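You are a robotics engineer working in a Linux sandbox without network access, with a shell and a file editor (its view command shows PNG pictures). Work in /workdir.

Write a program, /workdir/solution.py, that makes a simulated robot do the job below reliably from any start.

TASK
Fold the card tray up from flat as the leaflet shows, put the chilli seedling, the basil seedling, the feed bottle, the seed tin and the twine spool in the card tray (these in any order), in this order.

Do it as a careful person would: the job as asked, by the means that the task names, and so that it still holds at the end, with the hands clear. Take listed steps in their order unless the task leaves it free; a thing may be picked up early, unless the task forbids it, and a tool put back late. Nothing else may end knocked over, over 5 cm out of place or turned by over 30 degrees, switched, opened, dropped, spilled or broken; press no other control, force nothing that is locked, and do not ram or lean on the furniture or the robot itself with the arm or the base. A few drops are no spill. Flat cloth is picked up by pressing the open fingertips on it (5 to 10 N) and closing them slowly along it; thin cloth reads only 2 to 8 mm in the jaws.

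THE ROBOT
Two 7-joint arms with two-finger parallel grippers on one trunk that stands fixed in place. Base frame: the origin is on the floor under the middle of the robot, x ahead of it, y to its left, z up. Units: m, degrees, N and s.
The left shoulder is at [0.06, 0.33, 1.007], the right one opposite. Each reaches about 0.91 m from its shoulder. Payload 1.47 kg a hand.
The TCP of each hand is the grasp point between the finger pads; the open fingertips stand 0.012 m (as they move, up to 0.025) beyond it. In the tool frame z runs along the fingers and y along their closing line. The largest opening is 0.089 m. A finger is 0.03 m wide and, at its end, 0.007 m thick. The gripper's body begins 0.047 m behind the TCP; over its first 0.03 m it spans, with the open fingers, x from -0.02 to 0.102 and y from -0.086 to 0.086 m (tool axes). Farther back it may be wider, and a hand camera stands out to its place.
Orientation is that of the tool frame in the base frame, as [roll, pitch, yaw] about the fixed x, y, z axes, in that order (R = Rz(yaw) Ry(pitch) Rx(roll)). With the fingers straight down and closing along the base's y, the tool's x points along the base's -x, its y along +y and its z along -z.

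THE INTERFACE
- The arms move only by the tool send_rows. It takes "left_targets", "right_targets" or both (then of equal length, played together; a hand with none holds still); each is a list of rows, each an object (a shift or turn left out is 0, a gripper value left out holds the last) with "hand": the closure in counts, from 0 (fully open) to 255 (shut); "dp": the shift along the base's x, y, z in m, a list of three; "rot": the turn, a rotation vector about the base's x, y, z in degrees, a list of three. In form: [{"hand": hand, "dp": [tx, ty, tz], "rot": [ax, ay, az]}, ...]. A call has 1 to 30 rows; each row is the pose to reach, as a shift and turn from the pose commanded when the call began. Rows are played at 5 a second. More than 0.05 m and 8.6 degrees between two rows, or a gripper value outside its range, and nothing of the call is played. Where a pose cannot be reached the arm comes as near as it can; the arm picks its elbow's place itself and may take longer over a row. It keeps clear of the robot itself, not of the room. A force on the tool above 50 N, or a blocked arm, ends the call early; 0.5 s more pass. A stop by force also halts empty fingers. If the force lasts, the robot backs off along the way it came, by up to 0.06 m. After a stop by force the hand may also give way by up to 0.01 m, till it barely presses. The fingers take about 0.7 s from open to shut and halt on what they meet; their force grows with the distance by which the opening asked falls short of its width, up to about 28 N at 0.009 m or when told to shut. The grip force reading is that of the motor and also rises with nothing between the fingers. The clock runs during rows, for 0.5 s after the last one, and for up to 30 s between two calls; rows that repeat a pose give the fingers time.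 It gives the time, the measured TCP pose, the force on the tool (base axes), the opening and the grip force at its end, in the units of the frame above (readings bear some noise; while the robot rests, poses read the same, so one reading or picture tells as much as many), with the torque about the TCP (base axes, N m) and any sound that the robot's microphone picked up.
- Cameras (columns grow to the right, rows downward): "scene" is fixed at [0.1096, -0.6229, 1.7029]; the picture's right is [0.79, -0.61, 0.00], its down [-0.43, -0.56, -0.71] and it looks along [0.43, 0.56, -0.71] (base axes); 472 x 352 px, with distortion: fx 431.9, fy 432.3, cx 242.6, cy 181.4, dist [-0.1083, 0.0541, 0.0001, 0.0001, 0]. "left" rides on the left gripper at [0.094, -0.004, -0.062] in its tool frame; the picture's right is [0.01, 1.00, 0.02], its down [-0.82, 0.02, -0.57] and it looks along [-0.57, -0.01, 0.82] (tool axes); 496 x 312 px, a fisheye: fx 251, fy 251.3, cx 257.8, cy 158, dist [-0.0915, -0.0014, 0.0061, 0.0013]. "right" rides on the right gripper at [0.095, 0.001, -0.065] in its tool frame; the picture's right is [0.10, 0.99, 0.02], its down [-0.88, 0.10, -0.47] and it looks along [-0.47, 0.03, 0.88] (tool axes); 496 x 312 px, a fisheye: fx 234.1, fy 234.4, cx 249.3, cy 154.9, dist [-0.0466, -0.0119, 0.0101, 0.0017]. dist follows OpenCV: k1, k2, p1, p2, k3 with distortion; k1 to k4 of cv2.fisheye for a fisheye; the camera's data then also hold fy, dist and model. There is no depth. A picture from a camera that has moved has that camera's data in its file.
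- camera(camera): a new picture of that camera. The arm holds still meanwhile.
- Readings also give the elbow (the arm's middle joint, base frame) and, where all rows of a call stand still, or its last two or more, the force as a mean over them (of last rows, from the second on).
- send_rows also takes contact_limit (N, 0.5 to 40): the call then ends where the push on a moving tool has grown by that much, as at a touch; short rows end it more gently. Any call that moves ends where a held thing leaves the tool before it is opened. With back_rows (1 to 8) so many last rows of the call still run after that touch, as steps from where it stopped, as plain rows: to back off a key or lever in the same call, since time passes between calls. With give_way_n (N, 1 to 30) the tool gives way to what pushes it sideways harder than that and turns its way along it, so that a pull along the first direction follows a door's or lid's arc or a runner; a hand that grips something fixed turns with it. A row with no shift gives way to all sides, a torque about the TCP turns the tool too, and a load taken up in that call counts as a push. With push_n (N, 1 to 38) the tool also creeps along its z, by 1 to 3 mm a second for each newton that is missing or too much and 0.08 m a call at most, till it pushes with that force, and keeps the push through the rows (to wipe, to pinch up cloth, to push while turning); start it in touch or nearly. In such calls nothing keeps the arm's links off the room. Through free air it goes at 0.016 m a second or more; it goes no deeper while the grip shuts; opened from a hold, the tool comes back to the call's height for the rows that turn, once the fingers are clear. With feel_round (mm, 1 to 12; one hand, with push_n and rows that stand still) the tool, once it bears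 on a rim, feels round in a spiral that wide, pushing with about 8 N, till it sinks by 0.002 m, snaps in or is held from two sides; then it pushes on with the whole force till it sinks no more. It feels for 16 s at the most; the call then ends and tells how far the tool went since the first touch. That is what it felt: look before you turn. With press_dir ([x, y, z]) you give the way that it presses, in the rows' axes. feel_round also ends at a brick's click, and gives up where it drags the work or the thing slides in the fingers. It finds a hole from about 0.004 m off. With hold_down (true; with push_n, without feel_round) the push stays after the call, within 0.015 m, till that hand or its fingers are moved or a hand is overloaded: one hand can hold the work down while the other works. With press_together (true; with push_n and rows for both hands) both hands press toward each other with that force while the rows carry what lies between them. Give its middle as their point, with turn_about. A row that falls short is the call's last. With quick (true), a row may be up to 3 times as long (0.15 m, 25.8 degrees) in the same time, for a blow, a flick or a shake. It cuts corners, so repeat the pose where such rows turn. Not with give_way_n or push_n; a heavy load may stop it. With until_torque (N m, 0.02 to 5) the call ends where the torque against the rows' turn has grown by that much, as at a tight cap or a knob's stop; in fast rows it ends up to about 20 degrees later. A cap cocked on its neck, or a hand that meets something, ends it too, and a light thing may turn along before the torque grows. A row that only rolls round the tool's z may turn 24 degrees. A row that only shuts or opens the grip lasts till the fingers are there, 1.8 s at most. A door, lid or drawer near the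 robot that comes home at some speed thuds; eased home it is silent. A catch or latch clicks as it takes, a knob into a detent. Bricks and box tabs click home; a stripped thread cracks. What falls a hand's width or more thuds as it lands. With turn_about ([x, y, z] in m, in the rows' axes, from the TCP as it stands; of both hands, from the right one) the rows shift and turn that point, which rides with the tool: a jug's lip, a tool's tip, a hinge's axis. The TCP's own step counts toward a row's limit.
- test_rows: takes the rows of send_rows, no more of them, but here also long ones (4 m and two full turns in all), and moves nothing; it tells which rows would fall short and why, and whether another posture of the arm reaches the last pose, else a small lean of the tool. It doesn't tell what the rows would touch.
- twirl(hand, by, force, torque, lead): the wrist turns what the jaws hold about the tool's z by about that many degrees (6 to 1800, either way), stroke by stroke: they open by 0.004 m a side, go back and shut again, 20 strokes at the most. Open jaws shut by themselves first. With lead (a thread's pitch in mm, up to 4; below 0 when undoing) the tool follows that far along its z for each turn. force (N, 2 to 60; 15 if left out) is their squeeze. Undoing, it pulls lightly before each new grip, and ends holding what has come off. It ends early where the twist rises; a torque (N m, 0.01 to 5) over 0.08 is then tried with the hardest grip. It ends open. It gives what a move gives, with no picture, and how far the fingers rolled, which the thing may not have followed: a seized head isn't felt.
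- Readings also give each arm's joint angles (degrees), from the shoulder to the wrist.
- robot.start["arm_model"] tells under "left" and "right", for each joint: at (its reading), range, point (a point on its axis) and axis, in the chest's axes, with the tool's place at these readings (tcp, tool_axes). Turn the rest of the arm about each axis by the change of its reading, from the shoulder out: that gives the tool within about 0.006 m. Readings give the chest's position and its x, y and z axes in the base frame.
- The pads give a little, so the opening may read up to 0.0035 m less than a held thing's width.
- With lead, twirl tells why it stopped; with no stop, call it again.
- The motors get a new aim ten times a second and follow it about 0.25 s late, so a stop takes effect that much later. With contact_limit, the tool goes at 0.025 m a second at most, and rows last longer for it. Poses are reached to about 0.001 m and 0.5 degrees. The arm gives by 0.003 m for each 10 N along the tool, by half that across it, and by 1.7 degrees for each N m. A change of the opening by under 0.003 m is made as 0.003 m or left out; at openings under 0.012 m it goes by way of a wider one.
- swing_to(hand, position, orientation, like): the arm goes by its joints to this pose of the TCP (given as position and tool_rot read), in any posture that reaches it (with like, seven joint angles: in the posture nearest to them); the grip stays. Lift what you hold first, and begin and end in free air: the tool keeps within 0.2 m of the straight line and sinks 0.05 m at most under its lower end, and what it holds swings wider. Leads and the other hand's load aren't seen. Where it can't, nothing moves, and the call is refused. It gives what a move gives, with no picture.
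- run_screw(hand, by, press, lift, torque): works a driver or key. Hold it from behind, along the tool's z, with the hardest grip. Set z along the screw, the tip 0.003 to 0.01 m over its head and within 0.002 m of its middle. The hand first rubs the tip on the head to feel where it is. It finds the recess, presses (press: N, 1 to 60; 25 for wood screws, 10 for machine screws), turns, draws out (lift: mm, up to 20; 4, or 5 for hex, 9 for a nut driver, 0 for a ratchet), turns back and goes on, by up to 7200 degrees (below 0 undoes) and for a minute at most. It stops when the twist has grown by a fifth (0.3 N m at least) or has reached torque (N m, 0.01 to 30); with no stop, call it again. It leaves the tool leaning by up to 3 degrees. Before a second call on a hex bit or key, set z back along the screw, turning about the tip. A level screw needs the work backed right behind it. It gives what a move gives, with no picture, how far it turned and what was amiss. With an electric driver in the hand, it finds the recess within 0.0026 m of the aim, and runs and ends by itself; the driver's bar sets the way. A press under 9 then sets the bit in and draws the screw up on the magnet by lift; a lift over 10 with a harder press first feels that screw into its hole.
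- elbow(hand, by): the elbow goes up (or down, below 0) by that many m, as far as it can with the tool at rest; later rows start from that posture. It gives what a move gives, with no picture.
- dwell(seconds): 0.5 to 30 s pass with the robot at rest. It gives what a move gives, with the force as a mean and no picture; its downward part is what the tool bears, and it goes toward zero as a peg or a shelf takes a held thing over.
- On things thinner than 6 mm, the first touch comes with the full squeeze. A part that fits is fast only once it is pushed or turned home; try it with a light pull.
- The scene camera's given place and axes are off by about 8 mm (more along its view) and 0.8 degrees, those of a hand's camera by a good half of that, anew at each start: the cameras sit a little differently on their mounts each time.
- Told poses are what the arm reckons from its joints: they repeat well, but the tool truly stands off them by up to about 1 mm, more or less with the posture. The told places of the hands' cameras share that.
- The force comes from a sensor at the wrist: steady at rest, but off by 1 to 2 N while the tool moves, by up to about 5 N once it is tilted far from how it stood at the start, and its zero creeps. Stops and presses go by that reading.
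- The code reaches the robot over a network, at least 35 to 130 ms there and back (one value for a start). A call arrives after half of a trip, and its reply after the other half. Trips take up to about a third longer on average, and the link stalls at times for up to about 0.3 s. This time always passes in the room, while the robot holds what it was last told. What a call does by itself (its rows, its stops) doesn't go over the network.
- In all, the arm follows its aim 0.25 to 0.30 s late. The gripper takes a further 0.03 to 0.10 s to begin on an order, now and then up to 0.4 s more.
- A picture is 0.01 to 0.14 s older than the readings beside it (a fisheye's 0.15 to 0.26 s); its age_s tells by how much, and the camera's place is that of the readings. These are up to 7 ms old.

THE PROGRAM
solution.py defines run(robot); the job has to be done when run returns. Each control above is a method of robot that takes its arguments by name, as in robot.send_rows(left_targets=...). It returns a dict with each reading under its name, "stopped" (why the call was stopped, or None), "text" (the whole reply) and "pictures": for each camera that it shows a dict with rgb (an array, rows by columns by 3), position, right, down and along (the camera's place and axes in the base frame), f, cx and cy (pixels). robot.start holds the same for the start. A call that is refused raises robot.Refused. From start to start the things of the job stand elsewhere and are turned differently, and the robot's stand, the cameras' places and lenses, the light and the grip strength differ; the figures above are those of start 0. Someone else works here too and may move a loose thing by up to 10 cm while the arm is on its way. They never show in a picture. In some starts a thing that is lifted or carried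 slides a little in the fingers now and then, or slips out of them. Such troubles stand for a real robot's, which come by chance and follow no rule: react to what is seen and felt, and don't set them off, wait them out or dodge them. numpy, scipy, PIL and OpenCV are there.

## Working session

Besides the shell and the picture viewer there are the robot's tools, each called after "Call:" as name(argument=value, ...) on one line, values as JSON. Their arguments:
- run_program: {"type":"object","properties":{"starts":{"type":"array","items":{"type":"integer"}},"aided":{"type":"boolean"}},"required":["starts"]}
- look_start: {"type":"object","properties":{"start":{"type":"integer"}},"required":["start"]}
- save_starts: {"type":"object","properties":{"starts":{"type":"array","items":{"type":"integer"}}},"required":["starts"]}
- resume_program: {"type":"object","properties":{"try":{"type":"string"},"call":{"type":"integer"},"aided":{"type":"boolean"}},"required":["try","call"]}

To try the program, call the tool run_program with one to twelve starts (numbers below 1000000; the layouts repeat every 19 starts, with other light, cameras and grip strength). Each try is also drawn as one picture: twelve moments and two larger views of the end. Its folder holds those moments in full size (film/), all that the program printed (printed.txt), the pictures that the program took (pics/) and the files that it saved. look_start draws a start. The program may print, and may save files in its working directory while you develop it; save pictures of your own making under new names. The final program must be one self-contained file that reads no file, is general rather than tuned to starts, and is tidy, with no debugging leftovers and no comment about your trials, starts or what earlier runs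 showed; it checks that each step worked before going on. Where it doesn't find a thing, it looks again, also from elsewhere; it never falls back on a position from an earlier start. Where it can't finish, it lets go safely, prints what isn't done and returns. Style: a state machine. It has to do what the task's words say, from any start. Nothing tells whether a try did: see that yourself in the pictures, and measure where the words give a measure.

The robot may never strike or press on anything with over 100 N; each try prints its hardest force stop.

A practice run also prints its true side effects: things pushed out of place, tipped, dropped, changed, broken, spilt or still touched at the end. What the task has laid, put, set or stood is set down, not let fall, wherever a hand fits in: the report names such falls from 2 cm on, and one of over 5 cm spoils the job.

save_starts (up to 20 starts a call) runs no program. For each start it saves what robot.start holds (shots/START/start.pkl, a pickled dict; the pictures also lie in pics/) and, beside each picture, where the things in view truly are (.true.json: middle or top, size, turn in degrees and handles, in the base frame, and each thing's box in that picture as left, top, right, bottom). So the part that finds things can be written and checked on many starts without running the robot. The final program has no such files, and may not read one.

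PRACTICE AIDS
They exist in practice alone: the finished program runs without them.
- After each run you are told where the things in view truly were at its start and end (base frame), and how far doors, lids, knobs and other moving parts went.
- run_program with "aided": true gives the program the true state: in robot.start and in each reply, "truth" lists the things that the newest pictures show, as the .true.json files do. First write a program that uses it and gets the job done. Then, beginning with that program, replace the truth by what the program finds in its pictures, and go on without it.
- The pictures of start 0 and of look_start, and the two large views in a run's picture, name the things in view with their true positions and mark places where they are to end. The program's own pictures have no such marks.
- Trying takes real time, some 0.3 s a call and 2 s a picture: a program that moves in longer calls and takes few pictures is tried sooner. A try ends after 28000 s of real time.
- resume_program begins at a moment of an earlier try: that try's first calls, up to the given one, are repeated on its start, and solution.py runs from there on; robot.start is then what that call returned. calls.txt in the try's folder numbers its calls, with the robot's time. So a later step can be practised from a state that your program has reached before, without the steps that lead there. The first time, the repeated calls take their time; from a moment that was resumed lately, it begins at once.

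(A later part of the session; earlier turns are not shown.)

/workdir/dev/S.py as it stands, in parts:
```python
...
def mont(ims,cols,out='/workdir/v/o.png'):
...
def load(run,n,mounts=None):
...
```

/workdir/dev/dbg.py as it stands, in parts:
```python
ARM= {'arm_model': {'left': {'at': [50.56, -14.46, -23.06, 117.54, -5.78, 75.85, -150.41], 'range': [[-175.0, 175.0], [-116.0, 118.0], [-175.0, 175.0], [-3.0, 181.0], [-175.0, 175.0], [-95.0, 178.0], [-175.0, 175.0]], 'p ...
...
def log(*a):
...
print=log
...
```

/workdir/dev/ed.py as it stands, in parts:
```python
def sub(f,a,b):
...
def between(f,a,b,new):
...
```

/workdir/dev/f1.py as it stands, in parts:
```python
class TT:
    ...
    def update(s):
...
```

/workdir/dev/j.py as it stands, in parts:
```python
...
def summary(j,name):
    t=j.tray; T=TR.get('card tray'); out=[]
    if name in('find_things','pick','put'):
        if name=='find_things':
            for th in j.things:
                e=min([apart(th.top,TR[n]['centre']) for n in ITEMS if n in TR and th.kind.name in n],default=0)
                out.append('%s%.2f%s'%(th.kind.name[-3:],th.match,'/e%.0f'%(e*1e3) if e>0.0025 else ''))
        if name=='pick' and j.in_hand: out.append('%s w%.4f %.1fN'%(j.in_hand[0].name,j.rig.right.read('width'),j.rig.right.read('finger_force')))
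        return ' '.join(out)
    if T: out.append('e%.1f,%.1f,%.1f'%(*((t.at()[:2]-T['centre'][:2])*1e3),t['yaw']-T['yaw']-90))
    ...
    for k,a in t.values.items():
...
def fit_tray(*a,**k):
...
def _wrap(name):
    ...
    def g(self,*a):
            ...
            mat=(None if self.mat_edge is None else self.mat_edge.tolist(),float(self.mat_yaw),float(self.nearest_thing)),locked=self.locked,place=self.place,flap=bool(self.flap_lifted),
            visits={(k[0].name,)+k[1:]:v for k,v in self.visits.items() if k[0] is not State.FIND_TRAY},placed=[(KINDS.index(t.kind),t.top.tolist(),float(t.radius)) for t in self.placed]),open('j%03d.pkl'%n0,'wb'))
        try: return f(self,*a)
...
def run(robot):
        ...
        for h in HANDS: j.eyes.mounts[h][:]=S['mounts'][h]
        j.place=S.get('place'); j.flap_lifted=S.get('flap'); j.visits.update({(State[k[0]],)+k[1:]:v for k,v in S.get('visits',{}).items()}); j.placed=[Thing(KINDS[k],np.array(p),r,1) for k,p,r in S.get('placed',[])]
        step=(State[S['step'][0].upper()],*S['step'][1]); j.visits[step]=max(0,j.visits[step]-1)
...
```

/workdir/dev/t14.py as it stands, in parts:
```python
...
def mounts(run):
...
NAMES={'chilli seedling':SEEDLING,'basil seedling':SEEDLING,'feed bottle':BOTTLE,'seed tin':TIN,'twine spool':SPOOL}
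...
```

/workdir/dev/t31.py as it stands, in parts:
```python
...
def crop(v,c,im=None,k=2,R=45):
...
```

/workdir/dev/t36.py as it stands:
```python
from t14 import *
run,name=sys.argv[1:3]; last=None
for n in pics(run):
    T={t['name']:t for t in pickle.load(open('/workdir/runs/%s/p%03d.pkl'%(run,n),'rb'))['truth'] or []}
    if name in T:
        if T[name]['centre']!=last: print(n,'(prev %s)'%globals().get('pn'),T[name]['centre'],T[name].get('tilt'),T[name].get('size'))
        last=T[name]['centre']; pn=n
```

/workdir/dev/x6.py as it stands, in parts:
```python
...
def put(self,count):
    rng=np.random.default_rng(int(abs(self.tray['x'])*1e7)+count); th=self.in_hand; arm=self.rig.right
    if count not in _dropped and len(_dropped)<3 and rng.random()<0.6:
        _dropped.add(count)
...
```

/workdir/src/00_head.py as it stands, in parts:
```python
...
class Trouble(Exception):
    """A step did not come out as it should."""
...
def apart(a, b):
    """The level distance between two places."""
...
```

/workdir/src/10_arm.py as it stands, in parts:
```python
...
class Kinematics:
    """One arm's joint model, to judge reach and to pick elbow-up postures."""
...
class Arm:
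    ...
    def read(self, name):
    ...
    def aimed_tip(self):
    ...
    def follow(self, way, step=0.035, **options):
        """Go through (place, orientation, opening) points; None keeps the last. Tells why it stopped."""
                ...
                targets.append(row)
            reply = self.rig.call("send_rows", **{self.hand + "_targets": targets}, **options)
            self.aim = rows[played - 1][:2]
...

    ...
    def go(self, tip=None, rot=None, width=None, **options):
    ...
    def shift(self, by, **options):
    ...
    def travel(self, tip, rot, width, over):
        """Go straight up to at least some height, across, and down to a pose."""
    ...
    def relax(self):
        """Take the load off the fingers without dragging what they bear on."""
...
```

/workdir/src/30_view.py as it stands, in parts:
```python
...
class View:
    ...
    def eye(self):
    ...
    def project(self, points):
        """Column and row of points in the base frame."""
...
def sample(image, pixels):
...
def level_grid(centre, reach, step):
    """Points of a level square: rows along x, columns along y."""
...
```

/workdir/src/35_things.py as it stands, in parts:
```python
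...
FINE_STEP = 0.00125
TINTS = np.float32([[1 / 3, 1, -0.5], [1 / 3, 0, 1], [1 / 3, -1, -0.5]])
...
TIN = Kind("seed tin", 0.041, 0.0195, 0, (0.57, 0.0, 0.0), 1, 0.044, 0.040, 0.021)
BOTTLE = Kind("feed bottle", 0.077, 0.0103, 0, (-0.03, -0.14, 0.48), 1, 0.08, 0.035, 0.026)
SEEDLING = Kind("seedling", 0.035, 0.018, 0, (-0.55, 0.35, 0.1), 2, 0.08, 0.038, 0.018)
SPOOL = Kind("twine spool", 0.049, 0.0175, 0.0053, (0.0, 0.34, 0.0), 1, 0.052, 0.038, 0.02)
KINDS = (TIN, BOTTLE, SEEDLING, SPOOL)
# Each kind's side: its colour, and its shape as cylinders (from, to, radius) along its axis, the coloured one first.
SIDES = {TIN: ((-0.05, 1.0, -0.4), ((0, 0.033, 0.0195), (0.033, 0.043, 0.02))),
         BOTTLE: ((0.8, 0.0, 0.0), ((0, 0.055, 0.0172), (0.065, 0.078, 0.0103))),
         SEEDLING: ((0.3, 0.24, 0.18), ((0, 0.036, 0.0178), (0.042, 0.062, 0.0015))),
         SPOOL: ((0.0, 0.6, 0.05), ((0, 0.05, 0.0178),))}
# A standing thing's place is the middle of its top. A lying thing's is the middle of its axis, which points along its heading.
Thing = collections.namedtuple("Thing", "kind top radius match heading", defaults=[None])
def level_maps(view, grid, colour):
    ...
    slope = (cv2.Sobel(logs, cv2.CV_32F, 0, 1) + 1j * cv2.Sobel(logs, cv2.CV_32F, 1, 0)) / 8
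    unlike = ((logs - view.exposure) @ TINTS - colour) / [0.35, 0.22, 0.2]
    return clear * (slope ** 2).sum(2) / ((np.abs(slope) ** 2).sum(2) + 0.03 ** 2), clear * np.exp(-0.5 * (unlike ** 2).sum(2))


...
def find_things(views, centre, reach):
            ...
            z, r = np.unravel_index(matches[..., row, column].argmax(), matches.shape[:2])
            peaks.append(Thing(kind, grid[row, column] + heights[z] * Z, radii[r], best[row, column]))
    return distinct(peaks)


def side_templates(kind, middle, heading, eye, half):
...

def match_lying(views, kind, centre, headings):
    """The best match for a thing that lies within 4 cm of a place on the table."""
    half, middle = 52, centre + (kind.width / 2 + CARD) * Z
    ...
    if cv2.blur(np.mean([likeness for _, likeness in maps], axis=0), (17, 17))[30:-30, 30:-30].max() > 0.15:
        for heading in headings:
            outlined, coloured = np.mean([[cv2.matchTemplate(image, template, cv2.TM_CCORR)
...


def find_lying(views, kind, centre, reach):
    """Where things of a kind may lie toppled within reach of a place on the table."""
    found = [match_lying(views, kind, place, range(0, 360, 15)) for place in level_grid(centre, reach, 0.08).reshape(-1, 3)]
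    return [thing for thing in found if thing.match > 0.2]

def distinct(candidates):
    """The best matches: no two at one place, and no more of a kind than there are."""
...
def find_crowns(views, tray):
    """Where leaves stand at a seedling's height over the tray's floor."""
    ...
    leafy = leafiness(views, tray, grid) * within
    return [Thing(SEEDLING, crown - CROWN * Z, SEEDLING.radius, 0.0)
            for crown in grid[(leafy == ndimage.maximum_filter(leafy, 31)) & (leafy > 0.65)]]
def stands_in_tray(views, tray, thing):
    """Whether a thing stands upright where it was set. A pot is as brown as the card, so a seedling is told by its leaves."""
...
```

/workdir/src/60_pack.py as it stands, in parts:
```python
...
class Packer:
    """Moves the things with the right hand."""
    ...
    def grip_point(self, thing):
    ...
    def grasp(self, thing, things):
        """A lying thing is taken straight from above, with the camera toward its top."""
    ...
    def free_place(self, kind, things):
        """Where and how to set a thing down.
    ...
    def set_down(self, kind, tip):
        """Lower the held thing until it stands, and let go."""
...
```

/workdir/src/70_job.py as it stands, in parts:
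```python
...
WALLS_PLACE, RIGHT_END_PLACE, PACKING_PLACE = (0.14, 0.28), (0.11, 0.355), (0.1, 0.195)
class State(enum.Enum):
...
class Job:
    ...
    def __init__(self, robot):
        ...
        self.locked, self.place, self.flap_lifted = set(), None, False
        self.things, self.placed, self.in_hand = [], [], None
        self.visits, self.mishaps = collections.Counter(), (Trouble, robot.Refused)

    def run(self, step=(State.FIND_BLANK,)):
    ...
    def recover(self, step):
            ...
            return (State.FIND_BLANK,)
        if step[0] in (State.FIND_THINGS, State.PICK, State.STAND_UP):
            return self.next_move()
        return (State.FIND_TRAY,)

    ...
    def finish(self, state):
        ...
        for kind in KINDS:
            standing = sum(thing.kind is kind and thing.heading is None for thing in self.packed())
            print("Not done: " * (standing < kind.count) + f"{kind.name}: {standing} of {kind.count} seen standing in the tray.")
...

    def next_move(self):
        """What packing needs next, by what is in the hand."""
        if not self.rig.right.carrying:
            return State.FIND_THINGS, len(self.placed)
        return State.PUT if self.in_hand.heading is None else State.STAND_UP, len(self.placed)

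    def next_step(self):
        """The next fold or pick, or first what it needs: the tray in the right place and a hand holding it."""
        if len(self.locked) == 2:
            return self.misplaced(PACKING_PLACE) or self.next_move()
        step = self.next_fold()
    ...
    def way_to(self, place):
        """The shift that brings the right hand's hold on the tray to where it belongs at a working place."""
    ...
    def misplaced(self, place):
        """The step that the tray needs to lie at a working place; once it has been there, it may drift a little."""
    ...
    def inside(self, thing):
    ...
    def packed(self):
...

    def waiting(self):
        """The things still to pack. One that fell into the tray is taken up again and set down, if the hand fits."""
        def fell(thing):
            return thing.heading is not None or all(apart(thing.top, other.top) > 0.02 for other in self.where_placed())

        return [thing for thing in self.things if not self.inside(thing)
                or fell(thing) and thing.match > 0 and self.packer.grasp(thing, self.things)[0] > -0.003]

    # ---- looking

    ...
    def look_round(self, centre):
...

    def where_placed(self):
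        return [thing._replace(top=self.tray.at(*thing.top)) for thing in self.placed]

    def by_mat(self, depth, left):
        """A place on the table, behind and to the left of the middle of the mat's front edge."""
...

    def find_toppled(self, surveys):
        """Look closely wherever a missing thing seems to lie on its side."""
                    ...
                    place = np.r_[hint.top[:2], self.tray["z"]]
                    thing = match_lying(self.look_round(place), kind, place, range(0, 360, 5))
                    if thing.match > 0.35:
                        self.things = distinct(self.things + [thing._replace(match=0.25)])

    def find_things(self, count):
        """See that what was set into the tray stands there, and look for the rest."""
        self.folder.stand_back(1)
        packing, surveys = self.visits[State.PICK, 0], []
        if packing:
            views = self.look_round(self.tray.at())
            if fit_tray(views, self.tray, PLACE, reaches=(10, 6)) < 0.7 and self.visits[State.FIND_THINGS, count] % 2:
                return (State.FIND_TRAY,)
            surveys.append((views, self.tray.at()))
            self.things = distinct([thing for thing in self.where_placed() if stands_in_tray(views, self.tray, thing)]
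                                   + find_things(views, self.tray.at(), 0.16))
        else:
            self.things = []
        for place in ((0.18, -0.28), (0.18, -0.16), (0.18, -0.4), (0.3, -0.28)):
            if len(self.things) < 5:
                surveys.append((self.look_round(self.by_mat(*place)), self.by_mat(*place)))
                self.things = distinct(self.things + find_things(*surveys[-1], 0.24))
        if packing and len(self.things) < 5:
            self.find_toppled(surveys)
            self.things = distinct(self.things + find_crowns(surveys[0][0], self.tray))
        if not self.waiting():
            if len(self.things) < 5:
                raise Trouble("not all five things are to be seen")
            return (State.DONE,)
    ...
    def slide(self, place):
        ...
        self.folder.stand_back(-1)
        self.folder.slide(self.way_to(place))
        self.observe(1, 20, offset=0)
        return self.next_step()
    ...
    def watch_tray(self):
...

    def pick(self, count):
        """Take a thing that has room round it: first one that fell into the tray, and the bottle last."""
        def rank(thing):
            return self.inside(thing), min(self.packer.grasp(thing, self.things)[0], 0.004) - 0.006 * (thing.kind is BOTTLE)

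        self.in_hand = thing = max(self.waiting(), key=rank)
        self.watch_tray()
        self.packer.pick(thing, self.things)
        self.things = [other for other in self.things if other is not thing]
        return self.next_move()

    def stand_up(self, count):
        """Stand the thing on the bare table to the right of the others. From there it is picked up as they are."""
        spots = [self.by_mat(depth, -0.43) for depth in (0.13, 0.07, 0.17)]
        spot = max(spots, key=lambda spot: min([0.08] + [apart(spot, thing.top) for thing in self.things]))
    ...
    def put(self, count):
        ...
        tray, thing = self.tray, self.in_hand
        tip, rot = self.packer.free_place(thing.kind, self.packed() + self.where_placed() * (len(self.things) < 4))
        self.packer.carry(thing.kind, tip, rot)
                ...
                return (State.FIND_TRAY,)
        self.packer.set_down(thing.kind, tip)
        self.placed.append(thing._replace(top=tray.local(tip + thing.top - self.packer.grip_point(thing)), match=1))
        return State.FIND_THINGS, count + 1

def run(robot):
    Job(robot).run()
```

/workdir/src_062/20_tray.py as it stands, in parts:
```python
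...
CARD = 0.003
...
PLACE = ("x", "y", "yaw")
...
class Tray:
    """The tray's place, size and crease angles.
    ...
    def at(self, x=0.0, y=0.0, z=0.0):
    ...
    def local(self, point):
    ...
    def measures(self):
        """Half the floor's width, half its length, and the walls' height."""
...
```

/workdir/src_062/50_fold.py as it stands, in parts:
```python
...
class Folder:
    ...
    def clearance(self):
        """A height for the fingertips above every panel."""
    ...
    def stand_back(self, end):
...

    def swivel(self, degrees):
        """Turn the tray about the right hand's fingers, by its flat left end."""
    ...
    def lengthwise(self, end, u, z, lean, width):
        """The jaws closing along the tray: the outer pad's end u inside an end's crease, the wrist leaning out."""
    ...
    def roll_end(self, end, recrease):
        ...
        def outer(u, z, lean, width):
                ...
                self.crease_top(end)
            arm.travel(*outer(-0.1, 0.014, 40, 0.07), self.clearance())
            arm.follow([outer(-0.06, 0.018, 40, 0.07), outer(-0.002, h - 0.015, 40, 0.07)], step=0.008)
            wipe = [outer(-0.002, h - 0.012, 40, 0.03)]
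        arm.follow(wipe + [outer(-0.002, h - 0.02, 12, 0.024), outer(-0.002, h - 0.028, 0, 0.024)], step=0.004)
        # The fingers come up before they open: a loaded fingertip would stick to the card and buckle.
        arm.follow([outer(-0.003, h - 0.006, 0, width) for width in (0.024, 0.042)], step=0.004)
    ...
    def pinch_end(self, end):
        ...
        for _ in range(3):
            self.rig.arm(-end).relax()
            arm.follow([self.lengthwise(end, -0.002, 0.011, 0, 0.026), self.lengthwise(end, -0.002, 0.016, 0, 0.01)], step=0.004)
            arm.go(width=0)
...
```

```bash
cd /workdir; for f in runs/06[0129]_*/full.txt; do grep -E -B1 "^[0-9]+ .*(passed its limit|was blocked)" $f | grep -v '^--' | sed -E "s/ q\[.*(stopped in row [0-9]+ \([a-z]+).*(at [0-9]+ N|blocked).*/ \1 \2/; s/ q\[.*//; s/send_rows //; s|^|${f:5:14} |" | cut -c1-150; done; grep -c "roll_end" runs/06[129]_*/log.txt | grep -v ":2"
```

```text
061_start41800 59 left t=122.8 p[0.2974 0.3009 0.7354] F[-1.4, 1.7, 16.4] w0.0 g22.4
061_start41800 60 left t=124.8 p[0.3288 0.3198 0.7356] F[0.3, -0.2, 0.2] w0.0 g22.9 stopped in row 8 (left at 50 N
061_start41800 76 left t=164.6 p[0.3163 0.3127 0.7356] F[0.6, 0.5, 14.8] w0.0 g22.4
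061_start41800 77 left t=166.4 p[0.348  0.328  0.7356] F[0.2, -0.1, 1.2] w0.0 g22.2 stopped in row 7 (left at 50 N
061_start41800 93 left t=205.9 p[0.3345 0.3241 0.7354] F[-0.3, 2.4, 14.4] w0.0 g21.7
061_start41800 94 left t=207.2 p[0.3451 0.3288 0.7358] F[0.2, -0.1, 0.6] w0.0 g22.4 stopped in row 4 (left at 50 N
062_start70300 317 left t=672.2 p[0.452  0.2602 0.7473] F[0.6, -2.1, -3.4] w0.0106 g27.4
062_start70300 318 left t=673.6 p[0.4537 0.2601 0.7484] F[-0.5, -0.5, 0.5] w0.0152 g0.0 stopped in row 1 (right at 50 N
062_start74100 58 left t=123.6 p[0.2996 0.3024 0.7354] F[-0.1, 0.4, 14.7] w0.0 g21.9
062_start74100 59 left t=125.8 p[0.3375 0.3234 0.7358] F[-0.2, 0.2, 0.9] w0.0 g22.4 stopped in row 9 (left at 50 N
062_start74100 76 left t=166.0 p[0.3216 0.3167 0.7358] F[-1.8, 2.0, 15.0] w0.0 g22.2
062_start74100 77 left t=167.1 p[0.3257 0.3187 0.7356] F[-0.3, 0.5, 0.8] w0.0 g22.0 stopped in row 3 (left at 67 N
069_start195/f 233 right t=508.0 p[0.5211 0.16   0.7649] F[1.0, 1.7, 3.6] w0.0248 g1.6
069_start195/f 234 right t=509.6 p[0.5208 0.1588 0.7757] F[-0.4, 0.6, 2.7] w0.022 g2.4 stopped in row 6 (left at 50 N
069_start198/f 250 right t=531.2 p[0.4475 0.1364 0.767 ] F[0.6, 0.4, 6.2] w0.0248 g1.8
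069_start198/f 251 right t=532.6 p[0.4464 0.135  0.7737] F[0.2, -0.7, 3.9] w0.0248 g1.8 stopped in row 5 (left at 50 N
runs/069_start194/log.txt:3
runs/069_start195/log.txt:3
runs/069_start198/log.txt:3
```

```bash
cd /workdir; for s in 191 200; do grep -A22 "DROP twine" runs/069_start$s/log.txt | grep -v -E "find_tray|dropped|heard: thud'\]|put\(" | cut -c1-130; done; grep -B3 -A4 "^\[916" runs/069_start191/log.txt | cut -c1-130;  python3 dev/t36.py 069_start200 'twine spool' | cut -c1-60;  python3 dev/t36.py 069_start191 'basil seedling' | cut -c1-60 | head -20
```

```text
DROP twine spool [('twine ', [57.0, -210.0, 34.0], 0)]
[474] 1022s find_things(1,) tin1.00 ool0.74 tle0.72 ing0.49 ing0.47
[494] 1077s pick(1,) seedling w0.0329 1.6N
[538] 1135s find_things(2,) tin1.00 ing1.00 tle0.75 ool0.69 ing0.48
[559] 1178s pick(2,) twine spool w0.0381 17.8N
[594] 1239s find_things(3,) tin1.00 ing1.00 ool1.00 tle0.75 ing0.51
  [645] right ['stopped in row 1 (right hand): the held thing left the tool; the commanded pose is now the measured one']
[615] 1297s pick(3,) seedling w0.0329 1.8N
  [656] right ['stopped in row 9 (right hand): the held thing left the tool; the commanded pose is now the measured one']
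DROP seedling [('chilli', [38.0, 50.0, 41.0], 0), ('basil ', [66.0, -131.0, 18.0], 90)]
[666] 1354s find_things(3,) tin1.00 ing1.00 ool1.00 tle0.74 ing0.31/e21
[685] 1405s pick(3,) seedling w0.0318 1.1N
[729] 1579s find_things(4,) tin1.00 ing1.00 ool1.00 tle0.77 ing0.25
[788] 1612s pick(4,) feed bottle w0.0352 7.3N
DROP twine spool [('twine ', [6.0, -215.0, 26.0], 90)]
[471] 1081s find_things(1,) tin1.00 tle0.74 ing0.58 ing0.51 ool0.25
  [553] right ['stopped in row 1 (right hand): the held thing left the tool; the commanded pose is now the measured one']
[525] 1133s pick(1,) seedling w0.0307 1.2N
[574] 1301s find_things(2,) tin1.00 ing1.00 tle0.73 ing0.53 ool0.25
  [658] right ['stopped in row 1 (right hand): the held thing left the tool; the commanded pose is now the measured one']
[630] 1351s pick(2,) seedling w0.0307 1.1N
  [671] right ['heard: thud, thud']
DROP seedling [('chilli', [35.0, 59.0, 39.0], 0), ('basil ', [-30.0, -185.0, 17.0], 90), ('twine ', [80.0, -599.0, -722.0], 90)]
[679] 1586s find_things(2,) tin1.00 ing1.00 tle0.75 ing0.26/e21
[771] 1651s pick(2,) seedling w0.0307 1.3N
  [826] right ['stopped in row 17 (right hand): the held thing left the tool; the commanded pose is now the measured one']
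[835] 1887s find_things(3,) tin1.00 ing1.00 tle0.78 ing0.37/e24
[927] 1929s pick(3,) feed bottle w0.0331 7.3N
[819] 1635s find_tray() e0.4,-1.1,0.1 s0.80
[823] 1836s find_things(4,) tin1.00 ing1.00 ool1.00 tle0.25 ing0.25/e3
[891] 1873s pick(4,) feed bottle w0.0352 7.7N
[916] 1900s stand_up(4,) e0.8,-0.1,-0.1 s0.87
[927] 2058s find_things(4,) tin1.00 ing1.00 ool1.00 tle0.77 ing0.25
[987] 2088s pick(4,) feed bottle w0.0355 6.7N
  [1008] right ['heard: thud']
DROP feed bottle [('basil ', [-40.0, 29.0, 21.0], 90), ('feed b', [8.0, -388.0, 18.0], 90)]
5 (prev None) [0.489, -0.196, 0.773] 0 [0.035, 0.035, 0.05]
465 (prev 429) [0.439, -0.12, 0.765] 90 [0.035, 0.035, 0.05]
673 (prev 634) [0.516, -0.503, 0.017] 90 [0.035, 0.035, 0.05
5 (prev None) [0.483, -0.175, 0.785] 0 [0.036, 0.037, 0.076]
660 (prev 619) [0.55, -0.042, 0.756] 90 [0.036, 0.037, 0.076
733 (prev 689) [0.477, 0.135, 0.759] 90 [0.036, 0.037, 0.076
```

```bash
cd /workdir; nproc; cat > dev/t37.py <<'EOF'
from t14 import *
from multiprocessing import Pool
cv2.setNumThreads(1)
def triples(run):
    d='/workdir/runs/'+run; J=sorted((int(re.search(r'j(\d+)',f[len(d):])[1]),f) for f in glob.glob(d+'/j*.pkl')); P=sorted(int(re.search(r'/p(\d+)\.pkl',f)[1]) for f in glob.glob(d+'/p[0-9]*.pkl'))
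    for (n,f),(m,_) in zip(J,J[1:]+[(9999,0)]):
        S_=pickle.load(open(f,'rb'))
        if S_['step'][0]=='find_things' and S_['step'][1][0] is not None:
            ps=[p for p in P if n<p<=m]; M={k:np.array(v) for k,v in S_['mounts'].items()}; t=Tray(0); t.values.update(S_['tray'])
            yield n,t,S_,[[load(run,p,M) for p in ps[i:i+3]] for i in range(0,len(ps)-2,3)]
def work(run):
    out=[]; done=set()
    for n,t,S_,TR in triples(run):
        for i,vs in enumerate(TR):
            T={}
            for v in vs: T.update(v.T)
            c=(vs[0].eye()+vs[2].eye())/2
            for name,k in NAMES.items():
                if name not in T or apart(T[name]['centre'],c)>0.22: continue
                tr_=T[name]; tilt=tr_.get('tilt',0); key=(name,tuple(np.round(np.array(tr_['centre'])*40)),tuple(np.round(c[:2]*20)))
                if key in done or (tilt<10 and i>1): continue
                done.add(key); p=np.r_[tr_['centre'][:2],t['z']]
                up=max([x.match for x in find_things(vs,p,0.06) if x.kind is k and apart(x.top,p)<0.03],default=0)
                ly=match_lying(vs,k,p,range(0,360,15)); ins=(np.abs(t.local(p)[:2])<t.measures()[:2]).all()
                out.append((k.name,tilt>10,bool(ins),run[-3:],tilt,vs[0].n,round(apart(p,c),2),round(float(up),2),round(float(ly.match),2),round(apart(ly.top,p)*1e3)))
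    return out
if __name__=='__main__':
    R=sum(Pool(8).map(work,[d.split('/')[-1] for d in sorted(glob.glob('/workdir/runs/069_*'))]),[]); pickle.dump(R,open('/tmp/R.pkl','wb'))
    for key,g in itertools.groupby(sorted(R),key=lambda r:r[:3]+(r[3:4] if r[1] else ())):
        g=list(g)
        if not key[1]: print(key,len(g),'up min %.2f med %.2f'%(min(r[7] for r in g),np.median([r[7] for r in g])),'ly max %.2f'%max(r[8] for r in g),'worst diff %.2f'%min(r[7]-r[8] for r in g))
        else: print(key,' '.join('t%d/d%.0f:%.0f,%.0f/e%d'%(r[4],r[6]*100,r[7]*100,r[8]*100,r[9]) for r in sorted(g,key=lambda r:r[6])[:7]))
EOF
OMP_NUM_THREADS=1 python3 dev/t37.py
```

```text
2
('feed bottle', False, False) 14 up min 0.00 med 0.71 ly max 0.22 worst diff -0.16
('feed bottle', False, True) 6 up min 0.00 med 0.49 ly max 0.24 worst diff -0.24
('feed bottle', True, False, '191') t90/d0:0,75/e1 t90/d1:0,67/e0 t90/d7:0,73/e1 t90/d8:0,64/e0 t90/d15:0,52/e0 t90/d17:0,51/e2 t90/d18:0,48/e0
('feed bottle', True, False, '196') t90/d9:0,58/e2 t90/d12:0,50/e2 t90/d12:0,56/e2 t90/d15:0,54/e0 t90/d21:0,4/e57
('feed bottle', True, True, '195') t67/d1:0,39/e14 t67/d16:0,36/e29
('seed tin', False, False) 10 up min 0.56 med 0.87 ly max 0.00 worst diff 0.56
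('seed tin', False, True) 12 up min 0.46 med 0.82 ly max 0.07 worst diff 0.46
('seed tin', True, False, '192') t89/d5:0,0/e0 t89/d10:0,0/e0 t89/d14:0,0/e0 t89/d18:0,0/e0 t89/d21:0,0/e0
('seed tin', True, True, '196') t89/d6:0,0/e0 t89/d7:0,0/e0 t89/d9:0,17/e0 t89/d10:0,0/e0 t89/d13:0,19/e0 t89/d20:0,0/e0 t89/d22:0,0/e0
('seedling', False, False) 24 up min 0.00 med 0.43 ly max 0.22 worst diff -0.15
('seedling', False, True) 16 up min 0.00 med 0.26 ly max 0.22 worst diff -0.21
('seedling', True, False, '191') t90/d10:31,36/e2 t90/d15:0,23/e42
('seedling', True, False, '200') t90/d5:0,34/e8 t90/d6:0,32/e39 t90/d8:0,36/e6 t90/d11:0,34/e34 t90/d15:0,44/e9 t90/d15:0,27/e4 t90/d17:26,35/e10
('seedling', True, True, '190') t42/d2:0,26/e48 t43/d2:0,24/e48 t43/d7:0,25/e48 t43/d7:0,19/e15 t43/d8:0,28/e50 t43/d13:0,19/e40 t43/d14:0,23/e20
('seedling', True, True, '191') t90/d0:0,55/e3 t90/d5:0,55/e1 t90/d18:0,10/e52 t90/d19:0,34/e2
('seedling', True, True, '200') t68/d6:37,22/e7 t68/d16:28,8/e10 t68/d17:0,8/e45 t68/d17:30,17/e8 t68/d19:27,7/e13 t68/d19:0,9/e10
('twine spool', False, False) 12 up min 0.31 med 0.59 ly max 0.27 worst diff 0.10
('twine spool', False, True) 11 up min 0.00 med 0.58 ly max 0.37 worst diff -0.18
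('twine spool', True, False, '200') t90/d0:0,50/e3 t90/d4:0,48/e0 t90/d8:0,54/e2 t90/d12:0,50/e4 t90/d16:0,51/e4 t90/d21:0,24/e4
('twine spool', True, True, '196') t90/d1:0,43/e2 t90/d5:0,37/e1 t90/d10:0,42/e4 t90/d17:0,31/e22 t90/d21:0,10/e40
```

```bash
cd /workdir; cat > dev/t38.py <<'EOF'
from t32 import *
R=pickle.load(open('/tmp/R.pkl','rb')); ims=[]
for key,g in itertools.groupby(sorted(r for r in R if r[1]),key=lambda r:r[:4]):
    r=min(g,key=lambda r:r[6]); run='069_start'+r[3]; M=mounts(run); P=sorted(int(re.search(r'/p(\d+)\.pkl',f)[1]) for f in glob.glob('/workdir/runs/'+run+'/p[0-9]*.pkl'))
    vs=[load(run,n,M) for n in P[P.index(r[5]):][:3]]; T={}
    for v in vs: T.update(v.T)
    t=[t for n,t in T.items() if r[0] in n and t.get('tilt',0)>10][0]; ims+=[crop(v,t['centre'],R=38) for v in vs]
    g=level_grid(np.array(t['centre']),0.008,FINE_STEP); print(key,[np.median(((sample(v.logs,v.project(g))-v.exposure)@TINTS).reshape(-1,3),0).round(2) for v in vs])
mont(ims,9)
EOF
python3 dev/t38.py | sed 's/array//g; s/, dtype=float32//g'
```

```text
('feed bottle', True, False, '191') [([0.69, 0.02, 0.06]), ([0.84, 0.03, 0.06]), ([0.79, 0.08, 0.07])]
('feed bottle', True, False, '196') [([0.84, 0.01, 0.02]), ([ 0.58, -0.03,  0.07]), ([ 0.91, -0.  ,  0.06])]
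('feed bottle', True, True, '195') [([0.63, 0.09, 0.12]), ([0.6 , 0.07, 0.2 ]), ([1.07, 0.18, 0.02])]
('seed tin', True, False, '192') [([-0.68,  1.76, -0.32]), ([-0.42,  1.33, -0.32]), ([-0.31,  0.92, -0.14])]
('seed tin', True, True, '196') [([-0.1 ,  1.58, -0.15]), ([-0.05,  1.7 , -0.16]), ([ 0.51,  0.29, -0.03])]
('seedling', True, False, '191') [([-0.6 ,  0.14,  0.12]), ([-1.03,  0.24,  0.08]), ([-0.41,  0.12,  0.21])]
('seedling', True, False, '200') [([-1.4 ,  0.22, -0.06]), ([-0.4 ,  0.11,  0.  ]), ([0.1 , 0.28, 0.17])]
('seedling', True, True, '190') [([-0.54,  0.35,  0.07]), ([-0.59,  0.35,  0.05]), ([0.04, 0.35, 0.37])]
('seedling', True, True, '191') [([-1.46,  0.49,  0.03]), ([-0.49,  0.38,  0.09]), ([0.04, 0.33, 0.27])]
('seedling', True, True, '200') [([-0.9 ,  0.32, -0.07]), ([-0.89,  0.34, -0.07]), ([-0.18,  0.32,  0.  ])]
('twine spool', True, False, '200') [([-0.26,  0.61,  0.09]), ([-0.06,  0.58,  0.08]), ([0.12, 0.6 , 0.09])]
('twine spool', True, True, '196') [([-0.4 ,  0.67,  0.17]), ([0.11, 0.7 , 0.17]), ([0.17, 0.71, 0.18])]
```

View /workdir/v/o.png

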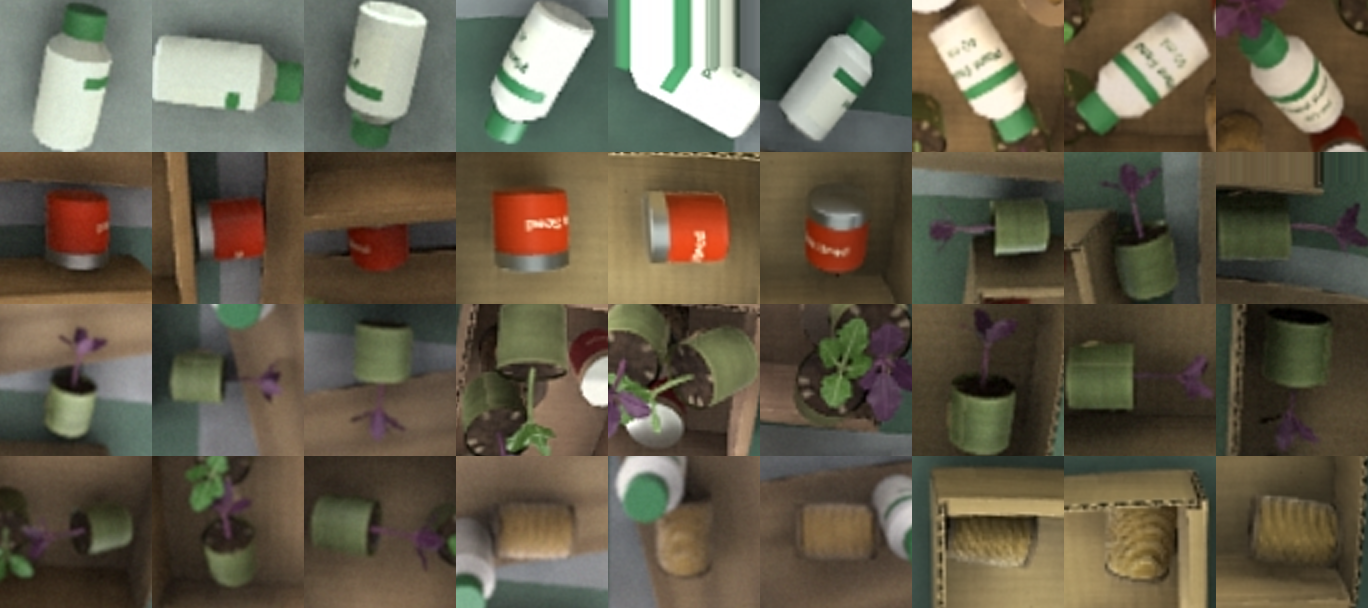

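```bash
cd /workdir; grep -n -A9 "def lengthwise" src/50_fold.py; cd dev && python3 - <<'EOF'
from ed import *
F='src/35_things.py'
sub(F,'''    unlike = ((logs - view.exposure) @ TINTS - colour) / [0.35, 0.22, 0.2]''','''    unlike = (np.minimum((logs - view.exposure) @ TINTS, [np.inf, 1, np.inf]) - colour) / [0.35, 0.22, 0.2]''')
sub(F,'(-0.05, 1.0, -0.4)','(-0.15, 1.0, -0.28)')
sub(F,'(0.3, 0.24, 0.18)','(0.15, 0.25, 0.2)')
sub(F,'(0.0, 0.6, 0.05)','(0.0, 0.63, 0.1)')
sub(F,'''radii[r], best[row, column]))
    return distinct(peaks)
''','''radii[r], best[row, column]))
    return [thing for thing in distinct(peaks) if thing.match > 0.45  # a lying pot can pass for a faint upright one
            or match_lying(views, thing.kind, np.r_[thing.top[:2], centre[2]], 15).match < 0.85 * thing.match]
''')
sub(F,'''def match_lying(views, kind, centre, headings):
    """The best match for a thing that lies within 4 cm of a place on the table."""''','''def match_lying(views, kind, centre, step):
    """The best match, in steps of some degrees, for a thing that lies within 4 cm of a place on the table."""''')
sub(F,'for heading in headings:','for heading in range(0, 360, step):')
sub(F,'match_lying(views, kind, place, range(0, 360, 15))','match_lying(views, kind, place, 15)')
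sub(F,'SEEDLING.radius, 0.0)','SEEDLING.radius, 0.2)')
F='src/50_fold.py'
sub(F,'''    def swivel(self, degrees):''','''    def tow(self, by):
        """Move the folded tray by the top of its left end, clear of what stands in it."""
        arm, tray = self.rig.left, self.tray
        arm.travel(*self.lengthwise(1, -0.011, tray["height"] + 0.02, 0, 0.03), tray["z"] + 0.14)
        if arm.shift(-0.03 * Z, step=0.005, contact_limit=3):
            raise Trouble("the fingers met something on their way down to the tray's end")
        arm.go(width=0, step=0.01)
        arm.shift(by, step=0.008)
        arm.follow([(None, None, 0.03), (None, None, None), (arm.aimed_tip() + 0.06 * Z, None, None)], step=0.01)
        tray["x"], tray["y"], _ = tray.at() + by

    def swivel(self, degrees):''')
sub(F,'''            arm.travel(*outer(-0.1, 0.014, 40, 0.07), self.clearance())
            arm.follow([outer(-0.06, 0.018, 40, 0.07), outer(-0.002, h - 0.015, 40, 0.07)], step=0.008)
''','''            # The hand leans and opens only as it comes in, which keeps it off the things beside the tray.
            arm.travel(*outer(-0.075, 0.014, 10, 0), self.clearance())
            arm.follow([outer(-0.05, 0.02, 28, 0.02), outer(-0.025, 0.03, 38, 0.05), outer(-0.002, h - 0.015, 40, 0.07)], step=0.008)
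''')
sub(F,'''        # The fingers come up before''','''        self.rig.arm(-end).relax()
        # The fingers come up before''')
F='src/70_job.py'
sub(F,'''        self.things, self.placed, self.in_hand = [], [], None
''','''        self.things, self.in_hand, self.count = [], None, 0
        self.contents = []  # what was last seen or set in the tray, in the tray's own frame
''')
between(F,'    def next_move(self):','    def next_step','''    def next_move(self):
        """What packing needs next. Where a thing is hard to find or to grip, the tray is drawn out of the way."""
        if not self.rig.right.carrying:
            step = State.FIND_THINGS, self.count
            return self.misplaced(WALLS_PLACE if self.visits[step] > 1 else PACKING_PLACE) or step
        if self.in_hand.heading is not None:
            return State.STAND_UP, self.count
        return self.misplaced(PACKING_PLACE) or (State.PUT, self.count)

''')
sub(F,'''            return self.misplaced(PACKING_PLACE) or self.next_move()''','''            return self.next_move()''')
sub(F,'''        if step[0] in (State.FIND_THINGS, State.PICK, State.STAND_UP):
            return self.next_move()
''','''        if step[0] in (State.FIND_THINGS, State.PICK, State.STAND_UP):
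            return self.next_move() if self.locked else step
''')
between(F,'    def waiting(self):','    # ---- looking','''    def waiting(self):
        """The things still to pack. One that has toppled into the tray is taken out again, if the hand fits."""
        def to_right(thing):
            return (thing.heading is not None and self.packer.grasp(thing, self.things)[0] > 0
                    and self.visits[State.PICK, self.count] < 3)

        return [thing for thing in self.things if not self.inside(thing) or to_right(thing)]

''')
between(F,'    def where_placed','    def by_mat','''    def note_contents(self):
        self.contents = [thing._replace(top=self.tray.local(thing.top)) for thing in self.packed()]

''')
sub(F,'kind, place, range(0, 360, 5))','kind, place, 5)')
sub(F,'if thing.match > 0.35:','if thing.match > 0.32:')
between(F,'    def find_things(self, count):','        if not self.waiting():','''    def find_things(self, count):
        """See that what was set into the tray stands there, and look for the rest."""
        self.folder.stand_back(1)
        tray, packing = self.tray, self.visits[State.PICK, 0]
        things, expected, surveys = [], [], []
        if packing:
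            views = self.look_round(tray.at())
            if fit_tray(views, tray, PLACE, reaches=(10, 6)) < 0.7 and self.visits[State.FIND_THINGS, count] % 2:
                return (State.FIND_TRAY,)
            surveys.append((views, tray.at()))
            expected = [thing._replace(top=tray.at(*thing.top)) for thing in self.contents]
            things = distinct([thing for thing in expected if thing.heading is None and stands_in_tray(views, tray, thing)]
                              + find_things(views, tray.at(), 0.16))
        for place in ((0.18, -0.28), (0.18, -0.16), (0.18, -0.4), (0.3, -0.28)):
            if len(things) < 5 or packing and len(surveys) == 1 and count < 5:
                surveys.append((self.look_round(self.by_mat(*place)), self.by_mat(*place)))
                things = distinct(things + find_things(*surveys[-1], 0.24))
        if packing and len(things) < 5:
            things = distinct(self.with_toppled(things, surveys) + find_crowns(surveys[0][0], tray)
                              + [thing._replace(match=0) for thing in expected])
        self.things = things
        self.note_contents()
''')
between(F,'    def find_toppled','    def find_things','''    def with_toppled(self, things, surveys):
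        """Look closely wherever a missing thing seems to lie on its side, and add those that do."""
        def lacks(kind):
            return sum(thing.kind is kind for thing in things) < kind.count

        for kind in filter(lacks, KINDS):
            hints = [hint for views, centre in surveys for hint in find_lying(views, kind, centre, 0.16)]
            known = [thing.top for thing in things]
            for hint in sorted(hints, key=lambda hint: -hint.match):
                if lacks(kind) and len(known) < 9 and all(apart(hint.top, place) > 0.028 for place in known):
                    known.append(hint.top)
                    place = np.r_[hint.top[:2], self.tray["z"]]
                    lying = match_lying(self.look_round(place), kind, place, 5)
                    if lying.match > 0.32:
                        things = distinct(things + [lying._replace(match=0.22)])
        return things

''')
sub(F,'''        self.folder.slide(self.way_to(place))
''','''        move = self.folder.tow if len(self.locked) == 2 else self.folder.slide
        move(self.way_to(place))
''')
between(F,'    def pick(self, count):','    def stand_up','''    def pick(self, count):
        """Of the things with room round them, take toppled ones first, then those for the far end, and the bottle last."""
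        def rank(thing):
            haste = 0.003 if thing.heading is not None else {SEEDLING: 0.001, BOTTLE: -0.006}.get(thing.kind, 0)
            return min(self.packer.grasp(thing, self.things)[0], 0.004) + haste

        self.in_hand = max(self.waiting(), key=rank)
        self.watch_tray()
        self.packer.pick(self.in_hand, self.things)
        self.things = [thing for thing in self.things if thing is not self.in_hand]
        self.note_contents()
        return self.next_move()

''')
sub(F,'self.packed() + self.where_placed() * (len(self.things) < 4))','self.packed())')
between(F,'        self.packer.set_down(thing.kind, tip)\n','def run(robot)','''        thing = thing._replace(top=tip + thing.top - self.packer.grip_point(thing))
        self.things.append(thing._replace(match=0))  # the place is taken: by this thing, or by whatever stops it
        self.packer.set_down(thing.kind, tip)
        self.contents.append(thing._replace(top=tray.local(thing.top), match=1))
        self.count += 1
        return State.FIND_THINGS, self.count


''')
sub(F,'''thing.heading is None for thing in self.packed())''','''thing.heading is None and thing.match > 0 for thing in self.packed())''')
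s=open('j.py').read().replace("for t in self.placed]),","for t in self.contents],count=self.count),").replace("j.placed=[Thing(KINDS[k],np.array(p),r,1) for k,p,r in S.get('placed',[])]","j.contents=[Thing(KINDS[k],np.array(p),r,1) for k,p,r in S.get('placed',[])]; j.count=S.get('count',len(j.contents))").replace("th.kind.name[-3:],th.match","th.kind.name[-3:]+('' if th.heading is None else '~'),th.match"); open('j.py','w').write(s)
EOF
cd /workdir; cat > dev/t39.py <<'EOF'
from t14 import *
exec(open('/workdir/dev/dbg.py').readline())
import types
rng=np.random.default_rng(0); K=Kinematics(ARM,'right'); K.reaches=lambda *a:True; bad=0
for i in range(60):
    t=Tray(0.74); t.values.update(x=0.45,y=0.1,length=rng.uniform(.208,.232),width=rng.uniform(.12,.145)); P=Packer(types.SimpleNamespace(right=types.SimpleNamespace(model=K)),None,t)
    order=[SEEDLING,SEEDLING,TIN,SPOOL,BOTTLE]; s=rng.integers(4); th=[]; w,l,_=t.measures()
    try:
        for j,k in enumerate(order):
            if j==s:
                while True:
                    p=t.at(rng.uniform(.022-w,w-.022),rng.uniform(.03-l,l-.03 if k is SEEDLING else 0),CARD+k.top)
                    if all(apart(p,o.top)>.038 for o in th): break
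            else: p=P.free_place(k,th)[0]+(k.top-k.grip_height)*Z
            th.append(Thing(k,p,k.radius,1))
    except Trouble as e: bad+=1; print(s,j,round(w,3),round(l,3),(t.local(th[s].top)[:2]*1e3).round(),end='; ')
print(bad)
EOF
python3 dev/t39.py
```

```text
162:    def lengthwise(self, end, u, z, lean, width):
163-        """The jaws closing along the tray: the outer pad's end u inside an end's crease, the wrist leaning out."""
164-        tray = self.tray
165-        return (tray.at(0, end * (tray["length"] / 2 - u - width / 2 * cosd(lean)), z + width / 2 * sind(lean)),
166-                leaning(upright(tray["yaw"]), end * tray.axes()[1], lean), width)
167-
168-    def lift_flap(self, end, force):
169-        """Bend an end's inner wall up a little, so that a finger fits under it."""
170-        tray = self.tray
171-        _, l, h = tray.measures()
0
```

```bash
cd /workdir; grep -h roll_end runs/069_start19[45]/log.txt | cut -c1-150; dev/sv 069_start198 292; dev/mk dev/saved.py dev/x6.py dev/j.py
```

```text
[248] 540s roll_end(-1,) e-0.1,-0.1,0.1 bw=87 row=90 rwt=88(79) riw=92(100) s0.94
[313] 671s roll_end(1,) e0.7,2.2,-0.1 low=90 lwt=88(70) liw=92(105) s0.94
[356] 764s roll_end(1,) e0.3,0.6,-0.3 low=90 lwt=88(77) liw=92(102) s0.93
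[230] 510s roll_end(-1,) e-0.4,-1.8,-0.4 rwt=19(99) riw=3(37) s0.95
[276] 640s roll_end(-1,) e-0.1,-0.6,-0.3 row=90 rwt=88(80) riw=92(99) s0.93
[333] 755s roll_end(1,) e-0.0,0.7,0.5 low=90 lwt=88(79) liw=92(100) s0.89
('roll_end', (-1,))
```

Call:
resume_program(try="069_start198", call=292, aided=true)

```text
start 198: the program ran to its end; ended at 823 s after 99 calls; force stops 1, the hardest at 50 N; side effects: none; picture: runs/070_start198/film.png
truly, at the start (base frame, m): card tray middle [0.506, 0.206, 0.735], turned -90.0 degrees; chilli seedling middle [0.479, -0.139, 0.779], turned 141.0 degrees; card tray inside top [0.51, 0.206, 0.737], turned -90.0 degrees; basil seedling middle [0.512, -0.209, 0.779], turned 135.0 degrees; feed bottle middle [0.617, -0.101, 0.781], turned -22.0 degrees; seed tin middle [0.547, -0.115, 0.762], turned 144.0 degrees; twine spool middle [0.586, -0.198, 0.765], turned -144.0 degrees; parts board middle [0.548, -0.161, 0.738], turned -81.0 degrees; card tray front wall middle [0.405, 0.205, 0.735], turned to 0.0 degrees (shut 90.0, open 0.0); card tray left outer wall middle [0.505, 0.34, 0.735], turned to 0.0 degrees (shut 90.0, open 0.0); card tray left front ear middle [0.405, 0.34, 0.735], turned to 0.0 degrees (shut 90.0, open 0.0); card tray left wall top middle [0.505, 0.371, 0.735], turned to 0.0 degrees (shut 90.0, open 0.0); card tray back wall middle [0.607, 0.207, 0.735], turned to 0.0 degrees (shut 90.0, open 0.0); card tray left inner wall middle [0.504, 0.402, 0.735], turned to 0.0 degrees (shut 90.0, open 0.0); card tray left back ear middle [0.604, 0.341, 0.735], turned to 0.0 degrees (shut 90.0, open 0.0); card tray right outer wall middle [0.507, 0.073, 0.735], turned to 0.0 degrees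 (shut 90.0, open 0.0)
truly, at the end (base frame, m): card tray middle [0.433, 0.066, 0.735], turned -83.0 degrees; chilli seedling middle [0.479, -0.139, 0.779], turned 141.0 degrees; card tray inside top [0.438, 0.066, 0.737], turned -83.0 degrees; basil seedling middle [0.512, -0.209, 0.779], turned 135.0 degrees; feed bottle middle [0.617, -0.101, 0.781], turned -22.0 degrees; seed tin middle [0.547, -0.115, 0.762], turned 144.0 degrees; twine spool middle [0.586, -0.198, 0.765], turned -144.0 degrees; card tray right wall top middle [0.446, -0.036, 0.791], turned to 88.8 degrees (shut 90.0, open 0.0); card tray right outer wall middle [0.447, -0.039, 0.763], turned to 89.5 degrees (shut 90.0, open 0.0); card tray right inner wall middle [0.446, -0.032, 0.764], turned to 90.4 degrees (shut 90.0, open 0.0); parts board middle [0.548, -0.161, 0.738], turned -81.0 degrees; card tray back wall middle [0.506, 0.075, 0.763], turned to 89.3 degrees (shut 90.0, open 0.0); card tray front wall middle [0.361, 0.056, 0.763], turned to 89.3 degrees (shut 90.0, open 0.0); card tray left wall top middle [0.42, 0.167, 0.791], turned to 87.0 degrees (shut 90.0, open 0.0); card tray left outer wall middle [0.42, 0.17, 0.763], turned to 89.5 degrees (shut 90.0, open 0.0); card tray left inner wall middle [0.421, 0.163, 0.764], turned to 92.2 degrees (shut 90.0, open 0.0)
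truly, parts that move: card tray front wall turns from 90 (shut) to 0 (open) degrees: 0 at the start, 0 to 159.9 on the way, 89.3 at the end; card tray left outer wall turns from 90 (shut) to 0 (open) degrees: 0 at the start, 0 to 89.8 on the way, 89.5 at the end; card tray left front ear turns from 90 (shut) to 0 (open) degrees: 0 at the start, -75.2 to 172 on the way, 89.6 at the end; card tray left wall top turns from 90 (shut) to 0 (open) degrees: 0 at the start, 0 to 98.3 on the way, 87 at the end; card tray back wall turns from 90 (shut) to 0 (open) degrees: 0 at the start, 0 to 159.5 on the way, 89.3 at the end; card tray left inner wall turns from 90 (shut) to 0 (open) degrees: 0 at the start, -4.8 to 108.4 on the way, 92.2 at the end; card tray left back ear turns from 90 (shut) to 0 (open) degrees: 0 at the start, -73.5 to 172 on the way, 89.6 at the end; card tray right outer wall turns from 90 (shut) to 0 (open) degrees: 0 at the start, 0 to 90.5 on the way, 89.5 at the end
```

```bash
cd /workdir; cut -c1-150 runs/070_start198/log.txt | grep -v -E "stopped in row 1 |thud'\]" | head -50;  dev/fl 070_start198 293 297 's/\| .*t0//' | cut -c1-150
```

```text
[292] 660s roll_end(-1,) e-0.3,-0.7,-0.2 fw=87 bw=84 row=90 rwt=88(79) riw=92(100) rfe=95(90) lfe=95 rbe=95(90) lbe=95 s0.93
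  [308] right ['heard: click, click', "stopped in row 8 (right hand): the force on the tool changed by as much as was asked; the commanded pose now li
[306] 672s lock_end(-1,) e0.3,-0.4,0.2 rwt=88 riw=92 s0.96
[315] 697s hold(-1,0) e0.3,0.1,0.0 s0.95
[325] 730s lift_flap(1,) e0.5,0.3,0.4 bw=90 lwt=16 s0.94
[343] 745s raise_end(1,) e0.6,0.3,0.5 low=40 s0.89
[350] 774s roll_end(1,) e-0.0,1.0,0.1 low=90 lwt=88(79) liw=92(100) s0.96
  [366] left ['heard: click, click', "stopped in row 7 (left hand): the force on the tool changed by as much as was asked; the commanded pose now lies
[364] 786s lock_end(1,) e0.1,1.0,0.2 lwt=88 liw=92 s0.95
[372] 806s slide((0.1,0.195),) e0.7,-0.4,0.5 at [0.4337 0.0656] 8 s0.96
[381] 822s find_things(0,) tin0.85 tle0.74 ing0.55 ool0.48 ing0.40
Traceback (most recent call last):
  File "solution.py", line 1797, in run
    j.run((State[S['step'][0].upper()],*S['step'][1]))
    ~~~~~^^^^^^^^^^^^^^^^^^^^^^^^^^^^^^^^^^^^^^^^^^^^^
  File "solution.py", line 1316, in run
    step = getattr(self, step[0].name.lower())(*step[1:])
  File "solution.py", line 1781, in g
    try: return f(self,*a)
                ~^^^^^^^^^
  File "solution.py", line 1562, in find_things
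    return State.PICK, len(self.placed)
                           ^^^^^^^^^^^
AttributeError: 'Job' object has no attribute 'placed'. Did you mean: 'place'?

293 right t=632.7 p[ 0.4789 -0.0211  0.7477] F[0.2, -0.5, 0.3] w0.0 g19.0 q[ 24  25  10 122   9  30  19]  
294 right t=636.5 p[0.469  0.0776 0.7976] F[0.9, -2.1, -1.5] w0.0705 g0.8 q[  2  30  38 120  48  24 -17]  
295 right t=641.3 p[0.4713 0.064  0.7648] F[-0.6, -1.4, 6.2] w0.0231 g2.4 q[ 41  32   3 104  -2  44  39]  
296 left t=642.4 p[0.4536 0.2014 0.7405] F[0.8, -0.4, 2.8] w0.0 g22.1 q[  6  11   9 144  28  22  85]  
297 right t=645.2 p[0.4697 0.0717 0.7846] F[0.4, -1.9, 1.3] w0.0416 g0.6 q[ 42  31   3 102  -2  47  40]  
```

```bash
cd /workdir; sed -i 's/State.PICK, len(self.placed)/State.PICK, count/' src/70_job.py; grep -n "placed" src/70_job.py | grep -v misplaced; sed -i 's/len(_dropped)<3 and rng.random()<0.6/len(_dropped)<2 and rng.random()<0.5/' dev/x6.py; dev/mk dev/x6.py dev/j.py; cat > dev/drops <<'EOF'
#!/bin/bash
cd /workdir; for d in runs/$1_*; do echo "== $d"; grep -E "DROP|END|While|stand_up|Gave|Not done|Error" $d/log.txt | grep -v ": dropped" | sed -E 's/ e-?[0-9].*//; s/\.0//g' | cut -c1-150 | uniq -c | cut -c6-; done
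EOF
chmod +x dev/drops
```

```text
(no output)
```

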